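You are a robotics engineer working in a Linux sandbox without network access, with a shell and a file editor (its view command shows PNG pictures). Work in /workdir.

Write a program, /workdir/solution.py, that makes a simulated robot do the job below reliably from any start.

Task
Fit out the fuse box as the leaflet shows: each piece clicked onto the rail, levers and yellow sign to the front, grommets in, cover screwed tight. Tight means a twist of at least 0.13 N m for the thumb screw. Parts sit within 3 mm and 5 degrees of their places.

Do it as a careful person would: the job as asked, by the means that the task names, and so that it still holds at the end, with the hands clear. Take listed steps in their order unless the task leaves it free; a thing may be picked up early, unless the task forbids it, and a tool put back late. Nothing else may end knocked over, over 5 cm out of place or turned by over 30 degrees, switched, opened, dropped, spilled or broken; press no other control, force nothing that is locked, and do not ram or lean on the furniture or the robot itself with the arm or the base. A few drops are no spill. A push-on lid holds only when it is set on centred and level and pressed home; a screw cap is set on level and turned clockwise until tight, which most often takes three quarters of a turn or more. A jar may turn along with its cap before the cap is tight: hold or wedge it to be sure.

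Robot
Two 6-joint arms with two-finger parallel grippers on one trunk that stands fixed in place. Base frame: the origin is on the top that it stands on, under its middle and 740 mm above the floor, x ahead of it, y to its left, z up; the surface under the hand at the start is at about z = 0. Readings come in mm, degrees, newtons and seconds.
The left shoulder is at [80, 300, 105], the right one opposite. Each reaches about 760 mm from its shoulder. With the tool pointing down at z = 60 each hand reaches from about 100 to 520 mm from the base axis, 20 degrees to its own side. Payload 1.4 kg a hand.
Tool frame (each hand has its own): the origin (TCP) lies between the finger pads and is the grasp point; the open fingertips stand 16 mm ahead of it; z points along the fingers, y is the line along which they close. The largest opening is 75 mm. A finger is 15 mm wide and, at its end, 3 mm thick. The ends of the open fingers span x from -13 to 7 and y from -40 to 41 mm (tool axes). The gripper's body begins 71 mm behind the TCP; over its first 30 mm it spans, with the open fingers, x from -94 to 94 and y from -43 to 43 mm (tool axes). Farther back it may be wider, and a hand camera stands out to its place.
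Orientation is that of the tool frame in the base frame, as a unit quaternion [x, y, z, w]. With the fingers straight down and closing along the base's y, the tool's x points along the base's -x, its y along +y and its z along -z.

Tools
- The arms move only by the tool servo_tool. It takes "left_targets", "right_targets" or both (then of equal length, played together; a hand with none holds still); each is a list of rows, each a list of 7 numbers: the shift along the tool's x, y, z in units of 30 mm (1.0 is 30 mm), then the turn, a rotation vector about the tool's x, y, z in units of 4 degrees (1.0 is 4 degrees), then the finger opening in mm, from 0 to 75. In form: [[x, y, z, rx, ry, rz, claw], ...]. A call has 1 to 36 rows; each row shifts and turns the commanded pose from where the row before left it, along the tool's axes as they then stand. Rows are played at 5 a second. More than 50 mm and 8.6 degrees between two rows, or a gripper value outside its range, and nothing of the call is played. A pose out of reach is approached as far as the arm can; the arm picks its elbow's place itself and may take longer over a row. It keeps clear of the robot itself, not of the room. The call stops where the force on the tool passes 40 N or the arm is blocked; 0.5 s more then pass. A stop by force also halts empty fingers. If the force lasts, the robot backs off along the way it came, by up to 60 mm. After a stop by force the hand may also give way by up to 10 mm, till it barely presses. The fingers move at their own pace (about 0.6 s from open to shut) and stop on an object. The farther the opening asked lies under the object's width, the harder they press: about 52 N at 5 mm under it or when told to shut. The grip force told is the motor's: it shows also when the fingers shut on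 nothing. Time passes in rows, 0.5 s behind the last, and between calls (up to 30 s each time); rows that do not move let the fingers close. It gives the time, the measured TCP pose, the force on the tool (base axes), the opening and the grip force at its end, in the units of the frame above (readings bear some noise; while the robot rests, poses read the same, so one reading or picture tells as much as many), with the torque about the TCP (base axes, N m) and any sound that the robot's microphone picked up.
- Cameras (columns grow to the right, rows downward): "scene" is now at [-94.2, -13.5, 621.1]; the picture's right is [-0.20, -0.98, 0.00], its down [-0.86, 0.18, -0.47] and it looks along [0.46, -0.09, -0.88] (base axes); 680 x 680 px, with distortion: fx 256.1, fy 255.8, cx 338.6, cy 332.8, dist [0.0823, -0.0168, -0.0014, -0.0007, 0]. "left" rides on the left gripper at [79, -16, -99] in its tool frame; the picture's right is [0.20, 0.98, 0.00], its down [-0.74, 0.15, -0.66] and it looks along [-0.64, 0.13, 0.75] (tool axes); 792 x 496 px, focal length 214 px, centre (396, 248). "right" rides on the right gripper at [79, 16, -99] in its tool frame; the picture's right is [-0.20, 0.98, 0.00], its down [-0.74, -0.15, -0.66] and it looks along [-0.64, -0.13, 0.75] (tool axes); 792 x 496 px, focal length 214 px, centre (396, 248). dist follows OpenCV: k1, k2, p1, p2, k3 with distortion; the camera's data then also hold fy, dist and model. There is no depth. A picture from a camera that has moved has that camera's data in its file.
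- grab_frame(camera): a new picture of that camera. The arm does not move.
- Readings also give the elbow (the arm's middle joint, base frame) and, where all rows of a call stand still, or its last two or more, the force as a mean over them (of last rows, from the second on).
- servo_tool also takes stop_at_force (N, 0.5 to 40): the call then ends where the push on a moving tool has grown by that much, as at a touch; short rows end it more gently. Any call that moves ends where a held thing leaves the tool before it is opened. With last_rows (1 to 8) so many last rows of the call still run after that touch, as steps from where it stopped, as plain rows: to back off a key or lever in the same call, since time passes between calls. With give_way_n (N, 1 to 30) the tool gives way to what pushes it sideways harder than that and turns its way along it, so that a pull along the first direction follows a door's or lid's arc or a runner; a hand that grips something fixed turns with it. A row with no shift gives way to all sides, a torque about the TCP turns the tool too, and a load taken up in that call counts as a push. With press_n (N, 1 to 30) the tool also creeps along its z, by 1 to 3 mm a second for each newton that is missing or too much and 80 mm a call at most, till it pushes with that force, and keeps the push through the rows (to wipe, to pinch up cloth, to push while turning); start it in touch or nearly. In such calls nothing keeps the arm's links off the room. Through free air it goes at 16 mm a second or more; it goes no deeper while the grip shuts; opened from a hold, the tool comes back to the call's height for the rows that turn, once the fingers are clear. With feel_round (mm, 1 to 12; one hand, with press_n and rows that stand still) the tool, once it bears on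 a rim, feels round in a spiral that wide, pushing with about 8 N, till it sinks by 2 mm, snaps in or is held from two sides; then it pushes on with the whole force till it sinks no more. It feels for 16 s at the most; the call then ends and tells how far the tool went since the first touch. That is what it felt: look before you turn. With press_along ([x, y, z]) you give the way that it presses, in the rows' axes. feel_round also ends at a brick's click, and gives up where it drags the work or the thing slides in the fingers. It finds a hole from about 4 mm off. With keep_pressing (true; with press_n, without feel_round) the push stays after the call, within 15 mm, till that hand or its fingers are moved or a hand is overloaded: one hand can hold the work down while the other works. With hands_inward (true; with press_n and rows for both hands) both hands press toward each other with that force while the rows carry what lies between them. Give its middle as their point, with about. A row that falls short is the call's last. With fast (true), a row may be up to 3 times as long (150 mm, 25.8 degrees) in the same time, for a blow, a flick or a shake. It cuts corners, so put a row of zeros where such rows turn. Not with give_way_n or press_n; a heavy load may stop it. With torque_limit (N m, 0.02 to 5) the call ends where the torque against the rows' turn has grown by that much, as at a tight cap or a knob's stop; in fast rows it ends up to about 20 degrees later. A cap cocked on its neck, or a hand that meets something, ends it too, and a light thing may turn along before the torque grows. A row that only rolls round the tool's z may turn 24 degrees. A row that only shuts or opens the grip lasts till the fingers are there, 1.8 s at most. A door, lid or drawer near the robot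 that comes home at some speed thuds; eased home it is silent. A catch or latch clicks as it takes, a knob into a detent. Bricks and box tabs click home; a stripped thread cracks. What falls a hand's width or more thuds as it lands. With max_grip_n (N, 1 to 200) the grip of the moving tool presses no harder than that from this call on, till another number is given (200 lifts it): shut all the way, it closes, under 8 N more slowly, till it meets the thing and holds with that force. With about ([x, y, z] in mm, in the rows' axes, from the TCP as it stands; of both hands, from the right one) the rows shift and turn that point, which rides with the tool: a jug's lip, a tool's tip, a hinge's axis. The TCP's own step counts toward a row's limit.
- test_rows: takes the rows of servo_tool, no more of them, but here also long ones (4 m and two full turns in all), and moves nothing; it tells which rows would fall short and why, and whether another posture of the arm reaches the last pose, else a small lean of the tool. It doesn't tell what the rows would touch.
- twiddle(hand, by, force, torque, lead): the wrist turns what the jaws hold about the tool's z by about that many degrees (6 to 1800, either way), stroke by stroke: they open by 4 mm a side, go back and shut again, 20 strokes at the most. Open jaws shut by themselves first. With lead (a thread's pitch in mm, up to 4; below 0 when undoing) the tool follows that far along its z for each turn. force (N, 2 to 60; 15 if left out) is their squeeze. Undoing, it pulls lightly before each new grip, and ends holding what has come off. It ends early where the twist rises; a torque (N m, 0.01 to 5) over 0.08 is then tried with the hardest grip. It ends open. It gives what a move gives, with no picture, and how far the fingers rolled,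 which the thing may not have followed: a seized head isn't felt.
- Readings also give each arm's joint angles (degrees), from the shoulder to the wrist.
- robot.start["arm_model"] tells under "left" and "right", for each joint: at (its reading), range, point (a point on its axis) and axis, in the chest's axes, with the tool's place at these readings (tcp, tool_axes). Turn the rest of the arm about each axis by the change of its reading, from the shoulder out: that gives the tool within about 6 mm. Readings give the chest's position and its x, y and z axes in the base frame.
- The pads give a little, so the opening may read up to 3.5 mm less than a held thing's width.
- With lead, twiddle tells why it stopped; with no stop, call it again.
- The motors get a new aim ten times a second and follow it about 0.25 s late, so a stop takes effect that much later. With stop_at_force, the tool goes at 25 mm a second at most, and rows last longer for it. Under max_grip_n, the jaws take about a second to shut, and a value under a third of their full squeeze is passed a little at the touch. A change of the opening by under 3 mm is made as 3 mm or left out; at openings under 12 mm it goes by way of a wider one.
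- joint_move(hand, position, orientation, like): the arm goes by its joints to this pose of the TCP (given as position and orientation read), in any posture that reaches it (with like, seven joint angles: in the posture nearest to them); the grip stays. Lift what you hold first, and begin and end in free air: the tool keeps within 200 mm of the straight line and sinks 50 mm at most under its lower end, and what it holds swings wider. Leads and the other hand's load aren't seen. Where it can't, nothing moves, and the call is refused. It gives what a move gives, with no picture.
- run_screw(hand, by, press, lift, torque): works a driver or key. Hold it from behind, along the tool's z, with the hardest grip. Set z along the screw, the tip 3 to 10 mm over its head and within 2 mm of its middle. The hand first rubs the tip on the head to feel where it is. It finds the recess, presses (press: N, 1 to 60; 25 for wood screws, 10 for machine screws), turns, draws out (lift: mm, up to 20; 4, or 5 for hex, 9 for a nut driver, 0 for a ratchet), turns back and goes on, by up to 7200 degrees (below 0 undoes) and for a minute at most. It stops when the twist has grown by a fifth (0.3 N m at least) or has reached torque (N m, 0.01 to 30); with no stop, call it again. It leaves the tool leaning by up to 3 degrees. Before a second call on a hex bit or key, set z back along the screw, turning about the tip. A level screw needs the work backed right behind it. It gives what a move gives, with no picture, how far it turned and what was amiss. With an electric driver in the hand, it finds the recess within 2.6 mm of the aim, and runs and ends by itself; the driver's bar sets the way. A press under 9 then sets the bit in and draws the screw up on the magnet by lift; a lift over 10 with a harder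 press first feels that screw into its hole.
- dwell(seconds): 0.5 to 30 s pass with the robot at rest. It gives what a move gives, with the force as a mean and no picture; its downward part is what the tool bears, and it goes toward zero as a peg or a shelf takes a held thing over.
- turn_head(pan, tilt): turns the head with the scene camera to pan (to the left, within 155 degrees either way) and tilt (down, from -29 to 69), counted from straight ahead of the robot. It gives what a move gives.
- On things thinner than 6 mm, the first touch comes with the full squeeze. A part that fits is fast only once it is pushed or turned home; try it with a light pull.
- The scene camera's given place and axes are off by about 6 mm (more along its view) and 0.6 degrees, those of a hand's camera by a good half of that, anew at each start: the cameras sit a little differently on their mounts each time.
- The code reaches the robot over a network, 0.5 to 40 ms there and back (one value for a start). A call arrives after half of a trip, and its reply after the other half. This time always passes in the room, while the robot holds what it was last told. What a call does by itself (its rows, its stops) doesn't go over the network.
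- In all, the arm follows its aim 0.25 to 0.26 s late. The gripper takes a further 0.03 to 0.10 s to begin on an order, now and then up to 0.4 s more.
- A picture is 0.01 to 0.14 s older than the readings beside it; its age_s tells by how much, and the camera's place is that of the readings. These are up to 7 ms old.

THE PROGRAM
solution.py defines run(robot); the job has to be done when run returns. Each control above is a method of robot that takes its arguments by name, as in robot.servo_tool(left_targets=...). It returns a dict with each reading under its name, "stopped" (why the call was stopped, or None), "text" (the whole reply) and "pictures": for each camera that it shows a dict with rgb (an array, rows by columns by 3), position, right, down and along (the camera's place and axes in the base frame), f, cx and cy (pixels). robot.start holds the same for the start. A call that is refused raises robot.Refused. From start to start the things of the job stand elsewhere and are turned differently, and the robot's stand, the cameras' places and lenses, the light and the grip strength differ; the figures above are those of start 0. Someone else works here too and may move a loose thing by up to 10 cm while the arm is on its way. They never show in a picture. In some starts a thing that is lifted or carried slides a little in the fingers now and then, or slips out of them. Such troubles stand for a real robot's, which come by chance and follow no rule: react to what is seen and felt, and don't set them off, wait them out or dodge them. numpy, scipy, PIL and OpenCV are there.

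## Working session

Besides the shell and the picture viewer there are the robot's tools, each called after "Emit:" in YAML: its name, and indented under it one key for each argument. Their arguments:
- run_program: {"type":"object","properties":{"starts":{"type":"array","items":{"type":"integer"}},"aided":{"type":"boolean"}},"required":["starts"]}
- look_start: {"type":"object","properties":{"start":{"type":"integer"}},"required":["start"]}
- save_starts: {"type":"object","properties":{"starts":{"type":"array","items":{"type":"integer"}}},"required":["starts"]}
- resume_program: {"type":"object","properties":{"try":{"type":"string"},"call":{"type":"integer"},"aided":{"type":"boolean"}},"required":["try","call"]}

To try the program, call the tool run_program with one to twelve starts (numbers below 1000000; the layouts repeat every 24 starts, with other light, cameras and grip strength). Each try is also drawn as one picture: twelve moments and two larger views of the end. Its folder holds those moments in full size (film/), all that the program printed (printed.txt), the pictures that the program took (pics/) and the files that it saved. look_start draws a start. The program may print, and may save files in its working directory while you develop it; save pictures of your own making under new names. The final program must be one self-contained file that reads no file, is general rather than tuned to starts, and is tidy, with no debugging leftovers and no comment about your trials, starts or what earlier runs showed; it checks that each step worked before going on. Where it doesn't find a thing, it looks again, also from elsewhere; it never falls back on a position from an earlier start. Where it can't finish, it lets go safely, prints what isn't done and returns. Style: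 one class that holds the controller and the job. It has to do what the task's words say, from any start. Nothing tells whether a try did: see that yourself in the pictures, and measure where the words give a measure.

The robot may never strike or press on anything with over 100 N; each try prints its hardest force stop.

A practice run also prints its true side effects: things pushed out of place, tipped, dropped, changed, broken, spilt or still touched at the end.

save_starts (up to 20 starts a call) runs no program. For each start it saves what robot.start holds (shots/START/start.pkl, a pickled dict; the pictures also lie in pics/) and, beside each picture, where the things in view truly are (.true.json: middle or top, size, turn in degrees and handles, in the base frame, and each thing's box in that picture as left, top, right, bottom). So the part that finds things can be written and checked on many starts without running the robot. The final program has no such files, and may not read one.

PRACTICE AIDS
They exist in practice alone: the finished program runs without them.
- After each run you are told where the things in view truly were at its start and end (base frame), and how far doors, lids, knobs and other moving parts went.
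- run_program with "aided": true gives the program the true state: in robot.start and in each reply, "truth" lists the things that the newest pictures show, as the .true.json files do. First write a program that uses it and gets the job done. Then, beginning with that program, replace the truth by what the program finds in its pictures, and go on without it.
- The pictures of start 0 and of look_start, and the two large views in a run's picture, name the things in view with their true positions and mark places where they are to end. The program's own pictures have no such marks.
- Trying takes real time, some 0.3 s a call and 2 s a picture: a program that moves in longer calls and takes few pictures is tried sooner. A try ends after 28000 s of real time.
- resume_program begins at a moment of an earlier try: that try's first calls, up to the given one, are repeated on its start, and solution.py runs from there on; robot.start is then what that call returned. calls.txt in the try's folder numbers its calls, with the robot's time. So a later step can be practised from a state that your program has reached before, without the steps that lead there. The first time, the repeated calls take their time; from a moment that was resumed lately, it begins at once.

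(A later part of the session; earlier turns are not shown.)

```bash
cd /workdir; cat build.sh; cat dev_solution.py; wc -l src/*.py core.py; cat harness.py | head -150
```

```text
#!/bin/bash
cd /workdir && cat src/1_*.py src/2_*.py src/3_*.py src/4_*.py src/5_*.py > core.py 2>/dev/null
import sys; sys.path.insert(0,'/workdir')
from harness import *
def run(robot): full(robot)
   173 src/1_geometry.py
   312 src/2_shapes.py
   315 src/3_vision.py
   934 src/4_class.py
   301 src/5_job.py
  2035 core.py
  4070 total
import os
os.environ['OPENBLAS_NUM_THREADS']='1'
import sys,time,pickle,re,json,glob,traceback
import core
from core import *
cv2.setNumThreads(1)
np.set_printoptions(precision=1,suppress=True,linewidth=220)
KIND={'isolator':ORDER[0],'trip switch':ORDER[1],'cooker trip':ORDER[2],'ring trip':ORDER[3],'heater trip':ORDER[4],'shed trip':ORDER[5],'lighting trip':ORDER[6],'blanking piece':ORDER[8],'cable grommet':GROMMET,'fuse box cover':COVER,'thumb screw':SCREW,'leaflet':LEAFLET}
def true_pose(t):
    k=KIND[t['name']]; m=model(k); mid=m.shape.middle
    if k==LEAFLET: return shift(*t['centre'][:2])@turn(Z,t['yaw'])
    R=turn(Z,t['yaw'])
    if t['tilt']>45: R=R@turn(Y,90)@turn(Z,180) if k in CAPS else R@turn(Y,90)
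    return shift(*t['centre'])@R@shift(*-mid)
def fmt(M):
    return '%s ypr%s'%(M[:3,3],Rotation.from_matrix(M[:3,:3]).as_euler('ZYX',degrees=True) if abs(M[2,0])<.8 else np.array([np.degrees(np.arctan2(M[1,2],M[0,2])),M[2,0]*90]))
class Spy:
    """counts calls, prints sounds and stops"""
    def __init__(s,robot): s.r=robot; s.start=robot.start; s.Refused=robot.Refused; s.n=0; s.pics=0; s.truth=None; s.clock=robot.start['clock']
    def __getattr__(s,name):
        f=getattr(s.r,name)
        def g(**kw):
            r=f(**kw); s.n+=1; s.clock=r.get('clock',s.clock)
            if name=='grab_frame': s.truth=r.get('truth'); s.pics+=1
            for l in r['text'].split('\n'):
                if name in('servo_tool','joint_move') and l and not re.match('clock|left|right|chest|head |stopped',l): print('   [%d] %s'%(s.n,l[:300]))
            if r.get('stopped'): print('   [%d] STOP %s'%(s.n,r['stopped'][:300]))
            return r
        return g
class Dev(FuseBoxFitter):
    def __init__(s,robot):
        spy=Spy(robot)
        if 'left' not in spy.start.get('pictures',{}) or 'right' not in spy.start.get('pictures',{}):
            spy.start=dict(spy.start,pictures=pickle.load(open('/workdir/shots/0/start.pkl','rb'))['pictures'])
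        super().__init__(spy); s.t0=time.time(); s.k=0; os.makedirs('log',exist_ok=True)
    def play(s,path,**o):
        a0=s.arm.aim.copy(); q0=s.motors()
        try: return super().play(path,**o)
        finally:
            P=np.vstack([s.true_joints(a0),path]); open('plays.txt','a').write(' '.join('%.3f'%x for x in np.r_[s.robot.n,s.hand=='left',bool(s.held),bool(s.reading['stopped']),s.arm.exact,s.arm.aim,s.motors(),a0,q0,P[-1]-P[max(len(P)-4,0)],s.reading[s.hand+'_ft_force']])+'\n')
    def say(s,*a): print('%d t%.0f'%(s.robot.n,s.robot.clock),*a,flush=True)
    def record(s,view,cam):
        view.k=s.k=s.k+1
        cv2.imwrite('log/%03d.png'%view.k,(view.image[:,:,::-1]*255).round().astype('u1'))
        view.meta=dict(motors=getattr(view,'motors',None),mount=s.arm.mount,zero=s.arm.zero,cam=cam,pose=view.pose,focal=view.focal,centre=view.centre,tool=getattr(view,'tool',None),width=s.width,hand=s.hand,truth=s.robot.truth,call=s.robot.n,reading={k:v for k,v in s.reading.items() if k not in('pictures','text','truth')},arms={h:(a.stand,a.zero) for h,a in s.arms.items()},
            things=[(t.kind,t.pose,t.seated) for t in s.things if t.kind!=UNKNOWN],held=s.held and s.held.kind,fits=[])
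        s.dump(view)
    def dump(s,view): pickle.dump(view.meta,open('log/%03d.pkl'%view.k,'wb'))
    def note(s,view,kind,pose): view.meta['fits'].append((kind,pose)); s.dump(view)
    def look(s):
        v=super().look(); s.record(v,s.hand); return v
    def look_round(s):
        V=super().look_round()
        for v in V: s.record(v,'scene')
        return V
    def identify(s,view,place):
        f=super().identify(view,place)
        s.say('#%d id'%view.k,place.mean(0)[:2],len(place),'->',f and f.kind,'|',' '.join('%s %.2f/%d/%.2f/%.1f'%(t.kind[:4],t.support,t.count,t.alike,t.share) for t in s.trials if t.support>.35))
        if f: s.note(view,f.kind,f.pose)
        return f
    def audit(s,n):
        seen={}
        for c in ('scene','left','right'):
            for t in json.load(open('/workdir/shots/%d/pics/000_%s.true.json'%(n%24,c)))['things']: seen[tuple(t['centre'])]=t
        for t in s.things:
            T=[x for x in seen.values() if KIND[x['name']]==t.kind]
            if T:
                c=carry(t.pose,t.shape.middle); x=min(T,key=lambda x:norm(x['centre']-c)); print('  map %-8s err %s %s | y%d t%d f%.1f'%(t.kind[:8],c-x['centre'],fmt(t.pose).split('ypr')[1],x['yaw'],x['tilt'],t.facing))
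            else: print('  map',t.kind,carry(t.pose,t.shape.middle))
        print('  missing',s.missing(),'bench',to_vector(s.bench.pose)[5],s.bench.reach,len(s.walls))
    def truly(s,thing):
        c=carry(thing.pose,thing.shape.middle); T=[t for t in s.robot.truth or [] if KIND[t['name']]==thing.kind]
        if not T: return ''
        t=min(T,key=lambda t:norm(t['centre']-c)); return 'TRUE %s y%d t%d err %s'%(t['centre'],t['yaw'],t['tilt'],c-t['centre'])
    def sight_box(s,view,*a):
        f=super().sight_box(view,*a); s.note(view,BOX,f.pose); s.say('#%d box %.2f n%d'%(view.k,f.support,f.count),to_vector(inv(s.box.pose)@f.pose)); return f
    def refresh(s,view,thing,*a):
        p=thing.pose; ok=super().refresh(view,thing,*a); s.note(view,thing.kind,thing.pose)
        s.say('#%d see'%view.k,thing.kind,ok,'%.2f'%core.LAST.support,'moved',to_vector(inv(p)@thing.pose),'facing %.1f'%thing.facing,s.truly(thing)); return ok
    def measure_grip(s,view):
        g=s.grip; f=super().measure_grip(view); s.note(view,s.held.kind,f.pose); s.say('#%d grip %.2f n%d'%(view.k,f.support,f.count),to_vector(s.grip@inv(g)),'w',s.width); return f
    def plan(s,thing,*a):
        t=time.time(); p=super().plan(thing,*a); s.say('plan',thing.kind,p.hand,'cost %.1f'%p.cost,'lean',p.grasp.lean,'w',p.grasp.width,'final' if p.final else fmt(p.target),'%.1fs'%(time.time()-t)); return p
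    def state(s,tag,box=None,seat=None):
        r=s.reading; h=s.hand; e=''
        if s.held: e=s.offset((s.box.pose if box is None else box)@(np.eye(4) if seat is None else seat))
        s.say(tag,e,'lag',(s.forward(s.aimed())-s.tool())[:3,3],'F',r[h+'_ft_force'],'w',s.width)
    def settle(s,goal,tolerance=1.,point=(0,0,0),tries=5):
        n=s.robot.n; e0=norm(carry(goal,point)-carry(s.tool(),point)); super().settle(goal,tolerance,point,tries)
        if s.verbose: s.say('  settle %.1f -> %.1f (%.1f deg) in %d'%(e0,norm(carry(goal,point)-carry(s.tool(),point)),apart(goal,s.tool())[1],s.robot.n-n))
    verbose=False
    def trace(s,tag,home):
        if tag=='stand': t=s.trials[0]; s.say('  stand %.2f/%d/%.2f'%(t.support,t.count,t.alike))
        elif home is None: s.state(tag) if tag in('on top','dragged') else s.say(tag)
        else: s.state(tag,home)
    def mark(s,name):
        if name=='stock': s.audit(s.number)
        s.checkpoint(name)
    number=int(os.getcwd().split('start')[-1]) if 'start' in os.getcwd() else 0
    def plan_drag(s,thing):
        w,t=super().plan_drag(thing); s.say('DRAG',thing.kind,thing.pose[:2,3],w[:2],'lean %.0f'%np.degrees(np.arccos(-t[2,2])),'ytilt %.2f'%t[2,1]); return w,t
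    def sight_leaflet(s,view):
        L=s.loose(LEAFLET)[0]; e=L.edges; super().sight_leaflet(view)
        if L.edges>e: s.say('#%d leaflet'%view.k,int(L.edges),s.truly(L))
    def recover(s,thing):
        s.say('RECOVER',thing and thing.kind,'held',bool(s.held),'w',s.width,'tool',s.tool()[:3,3])
        if thing and not s.held:
            s.look(); s.say('  truth',[(t['centre'],t['yaw'],t['tilt']) for t in s.robot.truth or [] if KIND[t['name']]==thing.kind])
        super().recover(thing)
    def first(s,kind): return [t for t in s.things if t.kind==kind and not t.seated][0]
    def checkpoint(s,name):
        d={k:v for k,v in s.__dict__.items() if k not in('robot','reading','heights','bulky','t0','troubles')}
        d['_n']=s.robot.n; pickle.dump(d,open('state_%s.pkl'%name,'wb')); s.say('CHECKPOINT',name,'call',s.robot.n)
    def restore(s,path):
        s.__dict__.update(pickle.load(open(path,'rb'))); s.robot.n=s.__dict__.pop('_n',0)
        for t in s.things:
            if t.kind!=UNKNOWN: t.shape=model(t.kind).shape
    def cheat(s,start,box):
        """coarse map from the saved truth"""
        seen={}
        for c in ('scene','left','right'):
            for t in json.load(open('/workdir/shots/%d/pics/000_%s.true.json'%(start%24,c)))['things']: seen[tuple(t['centre'])]=t
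        s.box=s.add(BOX,box)
        for t in seen.values(): s.add(KIND[t['name']],true_pose(t))
        s.add(HOLDER,box@shift(440,-60))
        s.bench=Record(pose=np.eye(4),reach=np.array([700,1100,100,400])); s.surveying=False
_track=core.track
def track(*a,**k):
    core.LAST=_track(*a,**k); return core.LAST
core.track=track

def full(robot,state=None,first=0,cls=None):
    out=sys.stdout; sys.stdout=open('log.txt','w',buffering=1)
    s=(cls or Dev)(robot)
    try:
        if state:
            s.restore(state); steps=s.steps()[first:]; s.steps=lambda: steps; s.take_stock=lambda: None; s.audit=lambda n: None
            s.checkpoint=lambda name: Dev.checkpoint(Bare(s),name)
        s.work()
    except Exception: traceback.print_exc(file=sys.stdout); print('Stopped: CRASH')
    s.say('END cpu %.0f'%time.process_time()); sys.stdout.close(); sys.stdout=out
    L=[l.strip()[:70] for l in open('log.txt') if re.match('Trying|Stopped|The fuse|While|.*END cpu|.*DRAG|.*heard: (pop|thud|crack)',l)]
    print(' | '.join('%s%s'%(l.replace('Trying again: ',''),' x%d'%len(g) if len(g)>1 else '') for l,g in ((l,list(g)) for l,g in itertools.groupby(L)))[-600:])
def Bare(s):
    b=object.__new__(Dev); b.__dict__.update({k:v for k,v in s.__dict__.items() if not callable(v) or k=='robot'}); return b
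```

```bash
cd /workdir; cat src/5_job.py
```

```text
    # ------------------------------------------------------------ fitting

    def survey_seat(self):
        """Measures the held thing and the box in one picture. Returns the box's pose as seen from here."""
        view = self.look()
        self.measure_grip(view)
        found = self.sight_box(view)
        return found.pose if found.support > .3 else self.box.pose

    def hold_at(self, pose, tolerance):
        goal = pose @ inv(self.grip)
        self.move(goal)
        self.settle(goal, tolerance, self.grip[:3, 3])

    def reaches(self, pose):
        return self.inverse(pose @ inv(self.grip))[1] > 1.5

    def offset(self, pose):
        """Where the held thing is, seen from a pose, with the arm's bending under load taken off."""
        q = self.joints()
        return to_vector(inv(pose) @ self.forward(q - SAG * STIFFNESS * (self.aimed() - q)) @ self.grip)

    def press(self, pose, force=(0, 0, 0), rows=4):
        """Aims the held thing at a pose and beyond, so that it presses with a force in the pose's axes."""
        aim = self.pushing(pose @ inv(self.grip), pose[:3, 3], pose[:3, :3] @ force)
        rows = max(rows, int(max(apart(*self.forward([self.aimed(), aim])) / np.array([25, 5]))) + 1)
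        self.play(np.linspace(self.aimed(), aim, rows + 1)[1:])

    def snap_in(self, home, count):
        """Presses the held piece, harder and harder, until so many pieces are on the rail. Tells whether it snapped."""
        before = self.snaps
        for force in (12, 24, 32, 39, 46, 52):
            if self.snaps - self.pops < count:
                self.press(home, (.5, 0, -force))
        self.trace('pressed', home)
        self.press(home); self.trace('relaxed', home)
        return self.snaps > before or self.snaps - self.pops >= count

    def on_rail(self):
        return [thing for thing in self.things if thing.kind in CAPS and thing.seated]

    def leave(self, pose, room=12):
        """Lets go of a thing that is in its place."""
        thing = self.held
        thing.seated = True
        try:
            self.let_go(room)
        finally:
            thing.pose = pose

    def clip_on(self, thing, place):
        """Hooks a piece's front foot on the rail, against its neighbour or the end stop, and presses it home."""
        seat = self.fetch(thing, place)
        self.travel(self.box.pose @ shift(-9, 0, 22) @ seat @ inv(self.grip), .7)
        tilt, beside = about((0, 18, 0), turn(X, 3.5)), 10 if thing.kind == ORDER[0] else 20
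        for _ in range(4):
            home = self.survey_seat() @ place
            turned = inv(place) @ seat
            self.grip = self.grip @ inv(turned)
            seat = place
            self.press(home @ shift(-4, -3, beside) @ tilt); self.trace('beside', home)
            self.press(home @ shift(0, -3, beside) @ tilt, (1.5, 0, 0)); self.trace('against', home)
            self.press(home @ shift(0, -3, 4) @ tilt, (1.5, 0, -2)); self.trace('touch', home)
            self.press(home @ shift(0, 0, 2) @ tilt, (1.5, 3, -2)); self.trace('hook', home)
            self.press(home @ shift(0, 0, 1), (1, 2, -4)); self.trace('level', home)
            if self.offset(home)[Z] < 4 and self.snap_in(home, len(self.on_rail()) + 1):
                return self.leave(self.box.pose @ place)
            self.press(home @ shift(-2, 0, 24))
        raise RuntimeError('the %s does not click in' % thing.kind)

    def secure(self, *_):
        """Presses the pieces down again if one was heard to pop off the rail and not to snap back."""
        pieces = self.on_rail()
        for piece in sorted(pieces, key=lambda piece: carry(inv(self.box.pose), piece.pose[:3, 3])[X]):
            if self.snaps - self.pops >= len(pieces):
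                return
            self.chart(*pieces)
            grasps = [grasp for grasp in model(piece.kind).grasps if grasp.seats]
            grasp = grasps[self.grasp_costs(piece.pose[None], grasps, 12).argmin()]
            self.arm.opening = grasp.width + 12
            self.travel(piece.pose @ grasp.pose)
            self.settle(piece.pose @ grasp.pose, tries=2)
            self.set_fingers(0)
            self.held, self.grip, self.span = piece, inv(grasp.pose), self.width
            self.snap_in(piece.pose, len(pieces))
            self.leave(piece.pose)
        if self.snaps - self.pops < len(pieces):
            print('A piece may not be clicked in.')

    def slot_in(self, thing, place):
        """Dips a corner of a grommet into its notch, slides it up to the notch's side and pushes it down."""
        seat = self.fetch(thing, place)
        tilts = [turn(Y, 13 * way) for way in BOTH]
        k = np.argmax([self.inverse(self.box.pose @ seat @ shift(z=34) @ tilt @ inv(self.grip))[1] for tilt in tilts])
        way, tilt = BOTH[k], tilts[k]
        self.travel(self.box.pose @ seat @ shift(-4 * way, 0, 42) @ tilt @ inv(self.grip), .7)
        for across in (0, 0, 1.3, -1.3, 2.5, -2.5):
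            home = self.survey_seat() @ seat @ shift(y=across)
            aside = way * 6
            self.hold_at(home @ shift(-4 * way, 0, 35) @ tilt, .8); self.trace('over', home)
            self.press(home @ shift(-4 * way, 0, 23) @ tilt); self.trace('dip', home)
            if self.offset(home)[Z] < 29:
                self.press(home @ shift(z=23.5) @ tilt, (aside, 0, 0)); self.trace('hook', home)
                self.press(home @ shift(z=22) @ turn(Y, 3 * way), (aside, 0, -2)); self.trace('level', home)
                self.press(home @ shift(z=14), (aside / 2, 0, -3)); self.trace('half', home)
                if self.offset(home)[Z] < 20:
                    for force in (5, 15, 28):
                        self.press(home, (0, 0, -force)); self.trace('press', home)
                    self.press(home); self.trace('relaxed', home)
                    return self.leave(self.box.pose @ seat)
            self.press(home @ shift(-4 * way, 0, 42) @ tilt)
        raise RuntimeError('the grommet does not go into its notch')

    def put_on(self, thing, place):
        """Dips the front right corner of the cover's window beside the pieces, slides it up to them and lowers it."""
        self.fetch(thing, place)
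        tilt = about((-100, 23, 0), turn(X, 4) @ turn(Y, 1))
        self.travel(self.box.pose @ place @ shift(3, -3, 36) @ inv(self.grip), .6)
        for _ in range(5):
            home = self.survey_seat() @ place
            self.hold_at(home @ shift(3, -3, 25) @ tilt, 1.2); self.trace('over', home)
            self.press(home @ shift(3, -3, 12) @ tilt, (0, 0, -1.5)); self.trace('touch', home)
            self.press(home @ shift(z=10) @ tilt, (-3, 3, -1.5)); self.trace('hook', home)
            self.press(home @ shift(z=5), (-1.5, 1.5, -3)); self.trace('level', home)
            self.press(home, (0, 0, -5)); self.trace('down', home)
            self.press(home); self.trace('relaxed', home)
            if self.offset(home)[Z] < 3:
                return self.leave(self.box.pose @ place)
            self.press(home @ shift(z=32))
        raise RuntimeError('the cover does not go on')

    def stand_in(self, thing, place):
        """Rocks a screw's tip into the cover's hole, stirs it into the post and starts the thread."""
        seat = self.fetch(thing, place)
        cover = next(other for other in self.things if other.kind == COVER)
        self.travel(self.box.pose @ seat @ shift(z=24) @ inv(self.grip), .7)
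        for attempt, heading in enumerate((0, 180, 90, 270) * 2):
            view = self.look()
            self.measure_grip(view)
            found = track(view, cover.shape, cover.pose, self.around(view, cover), (2, 2, 1, .3, .3, .5), cover.pose)
            home = (found.pose if found.support > .4 else cover.pose) @ shift(z=-RIM) @ seat
            way = turn(Z, heading)
            tilt, short = way @ turn(Y, 10) @ inv(way), shift(*carry(way, (-1.5, 0, 0)))
            if not self.reaches(home @ shift(z=15) @ tilt):
                continue
            self.hold_at(home @ short @ shift(z=15) @ tilt, .7); self.trace('over', home)
            self.press(home @ short @ shift(z=9) @ tilt, (0, 0, -1)); self.trace('touch', home)
            self.press(home @ shift(z=9) @ tilt, carry(way, (2.5, 0, -1.5))); self.trace('hook', home)
            self.press(home @ shift(z=7), carry(way, (1.5, 0, -2.5))); self.trace('level', home)
            if self.offset(home)[Z] < 10 + attempt / 2 and self.start_thread(home):
                return self.leave(self.box.pose @ seat @ shift(z=4), 14)
            self.press(home @ shift(z=24))
        raise RuntimeError('the screw does not find its thread')

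    def start_thread(self, home):
        """Stirs the held screw in the cover's hole and turns it a little. Tells whether it then holds against a pull."""
        turns = [pose for pose in home @ turn(Z, np.arange(15, -26, -5)) if self.reaches(pose @ shift(z=5))] or [home]
        for heading in (0, 180, 90, 270, 45, 225, 135, 315):
            self.press(turns[0] @ shift(z=5), carry(turn(Z, heading), (3.5, 0, -2)), 3)
            if norm(self.offset(home)[:2]) > 9:
                self.trace('astray', home)
                return False
        self.press(turns[0] @ shift(z=5), (0, 0, -4)); self.trace('down', home)
        self.press(turns[-1] @ shift(z=5), (0, 0, -4))
        self.press(turns[-1] @ shift(z=5), (0, 0, -1)); self.trace('turned', home)
        *aside, low = self.offset(home)[:3]
        self.press(turns[-1] @ shift(z=low + 4), (0, 0, 6)); self.trace('pull', home)
        if norm(aside) > 5 or self.offset(home)[Z] > low + 2.5:
            return False
        self.press(turns[-1] @ shift(z=low))
        return True

    def tighten(self, _, place):
        """Turns a screw clockwise, stroke by stroke, until the wrist feels well over the twist asked for."""
        def standing():
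            return [thing for thing in self.things if thing.kind == SCREW and apart(thing.pose, self.box.pose @ place)[0] < 9]

        if not standing():
            self.do_step(self.stand_in, SCREW, place)
        screw, = standing()
        self.chart(screw)
        poses = self.box.pose @ place @ shift(z=2.5) @ turn(Z, -np.arange(0, 720, 3)) @ model(SCREW).grasps[0].pose
        q, slack = self.inverse(poses)
        good = (slack > 6) & (self.clearance(q, 36) > 3)
        arc = max(np.split(np.arange(len(q)), np.nonzero(~good)[0]), key=len)[1:]
        if len(arc) < 20:
            raise RuntimeError('no room to turn the screw')
        back, forth = q[arc], self.inverse(shift(z=-2) @ poses[arc])[0]
        self.arm.opening = 36
        self.travel(poses[arc[0]])
        firm = tight = False
        for _ in range(1100 // len(arc) + 4):
            self.settle(poses[arc[0]], 1.5, tries=2)
            self.set_fingers(0)
            if not 14 < self.width < 21:
                self.things = self.others(*[screw] * (self.width < 5))
                raise RuntimeError('the fingers miss the screw')
            twists = [self.play([angles]) or self.reading[self.hand + '_wrist_torque'][Z] for angles in forth[1:6]] if firm else [0] * 5
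            self.trace('twists %s' % twists, None)
            tight = np.mean(twists[1:]) > TWIST
            if tight:
                self.relax()
            else:
                firm = 'torque' in (self.follow(forth[5 * firm:], torque_limit=.14) or '')
            self.set_fingers(36)
            if tight:
                screw.pose = self.box.pose @ place
                return
            self.glide(back[np.argmin(abs(back - self.aimed()).max(1))::-1])
        raise RuntimeError('the screw does not get tight')

    # ------------------------------------------------------------ the whole job

    def choose(self, kind, place):
        """The loose thing of a kind that is easiest to bring to a place."""
        if not self.loose(kind):
            points = self.bench_points(30, 10)
            self.survey(points, 1.0 * (norm(points - BASE[self.hand], axis=1) < 800), [kind])
        things = self.loose(kind)
        if not things:
            raise RuntimeError('no %s is to be seen' % kind)
        return min(things, key=lambda thing: self.plan(thing, self.box.pose @ place).cost) if things[1:] else things[0]

    def put_away(self):
        """Sets the held thing down close by, if possible where it can be taken again."""
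        thing = self.held
        self.chart()
        places = self.free_places(thing, 900)
        costs = (self.grasp_costs(places, [Record(pose=inv(self.grip), width=self.width, cost=0)])[:, 0]
                 + np.minimum(self.grasp_costs(places, model(thing.kind).grasps).min(1), 99))
        if np.isfinite(costs).any():
            return self.set_down(places[np.argmin(costs + apart(places, self.tool() @ self.grip)[0] / 100)])
        pose = self.tool() @ self.grip
        places = shift(*(places[:, :3, 3] - pose[:3, 3]).T[:2], -carry(pose, thing.shape.corners)[:, 2].min()) @ pose
        self.set_down(places[np.argmax(self.inverse(places @ inv(self.grip))[1])])

    def recover(self, thing):
        """Frees the hand, or else looks for a thing round where it was last known to be."""
        if self.held:
            return self.leave(self.held.pose) if self.held.seated else self.put_away()
        self.set_fingers(min(75, round(self.width) + 20))
        if thing and not thing.seated:
            self.things = self.others(thing)
            points = self.bench_points(30, 10)
            self.survey(points, 1.0 * (norm((points - thing.pose[:3, 3])[:, :2], axis=1) < 150), [thing.kind])

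    def steps(self):
        """The leaflet's steps: what is done, the kind of thing that it takes, and its place in the box."""
        widths = np.array([18 * (1 + (kind in WIDE)) for kind in ORDER])
        posts = [shift(POST_X * side, 0, RIM - 7) for side in BOTH]
        return ([(self.slot_in, GROMMET, shift(NOTCH_X * side, WALL_Y, NOTCH_Z)) for side in BOTH]
                + [(self.clip_on, kind, shift(x, 0, FOOT)) for kind, x in zip(ORDER, 99 - widths.cumsum() + widths / 2)]
                + [(self.secure, None, None), (self.put_on, COVER, shift(z=RIM))]
                + [(self.stand_in, SCREW, post) for post in posts] + [(self.tighten, None, post) for post in posts])

    def do_step(self, action, kind, place):
        """Tries a step until it works, shunning the poses in which the hand has come to grief."""
        thing, self.mishaps = None, []
        for attempt in range(8):
            try:
                if attempt:
                    self.recover(thing)
                thing = kind and self.choose(kind, place)
                return action(thing, place)
            except self.troubles as trouble:
                if thing and thing.seated:
                    return
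                print('Trying again: %s.' % trouble)
                self.mishaps.append(self.tool())
        raise RuntimeError('no more tries')

    def stand_clear(self):
        """Sets down what the hand holds and folds the arm."""
        for _ in range(3):
            try:
                self.recover(None)
                return self.park()
            except self.troubles as trouble:
                print('While standing clear: %s.' % trouble)

    def work(self):
        steps = self.steps()
        try:
            self.take_stock()
            self.mark('stock')
            while steps:
                self.do_step(*steps[0])
                steps.pop(0)
                self.mark('s%d' % (16 - len(steps)))
            print('The fuse box is fitted out.')
        except self.troubles as trouble:
            print('Stopped: %s.' % trouble)
            print('Not done: %s.' % ', '.join(kind or 'tightening a screw' for _, kind, _ in steps))
        self.stand_clear()

    def trace(self, tag, home):
        pass

    def mark(self, name):
        pass
```

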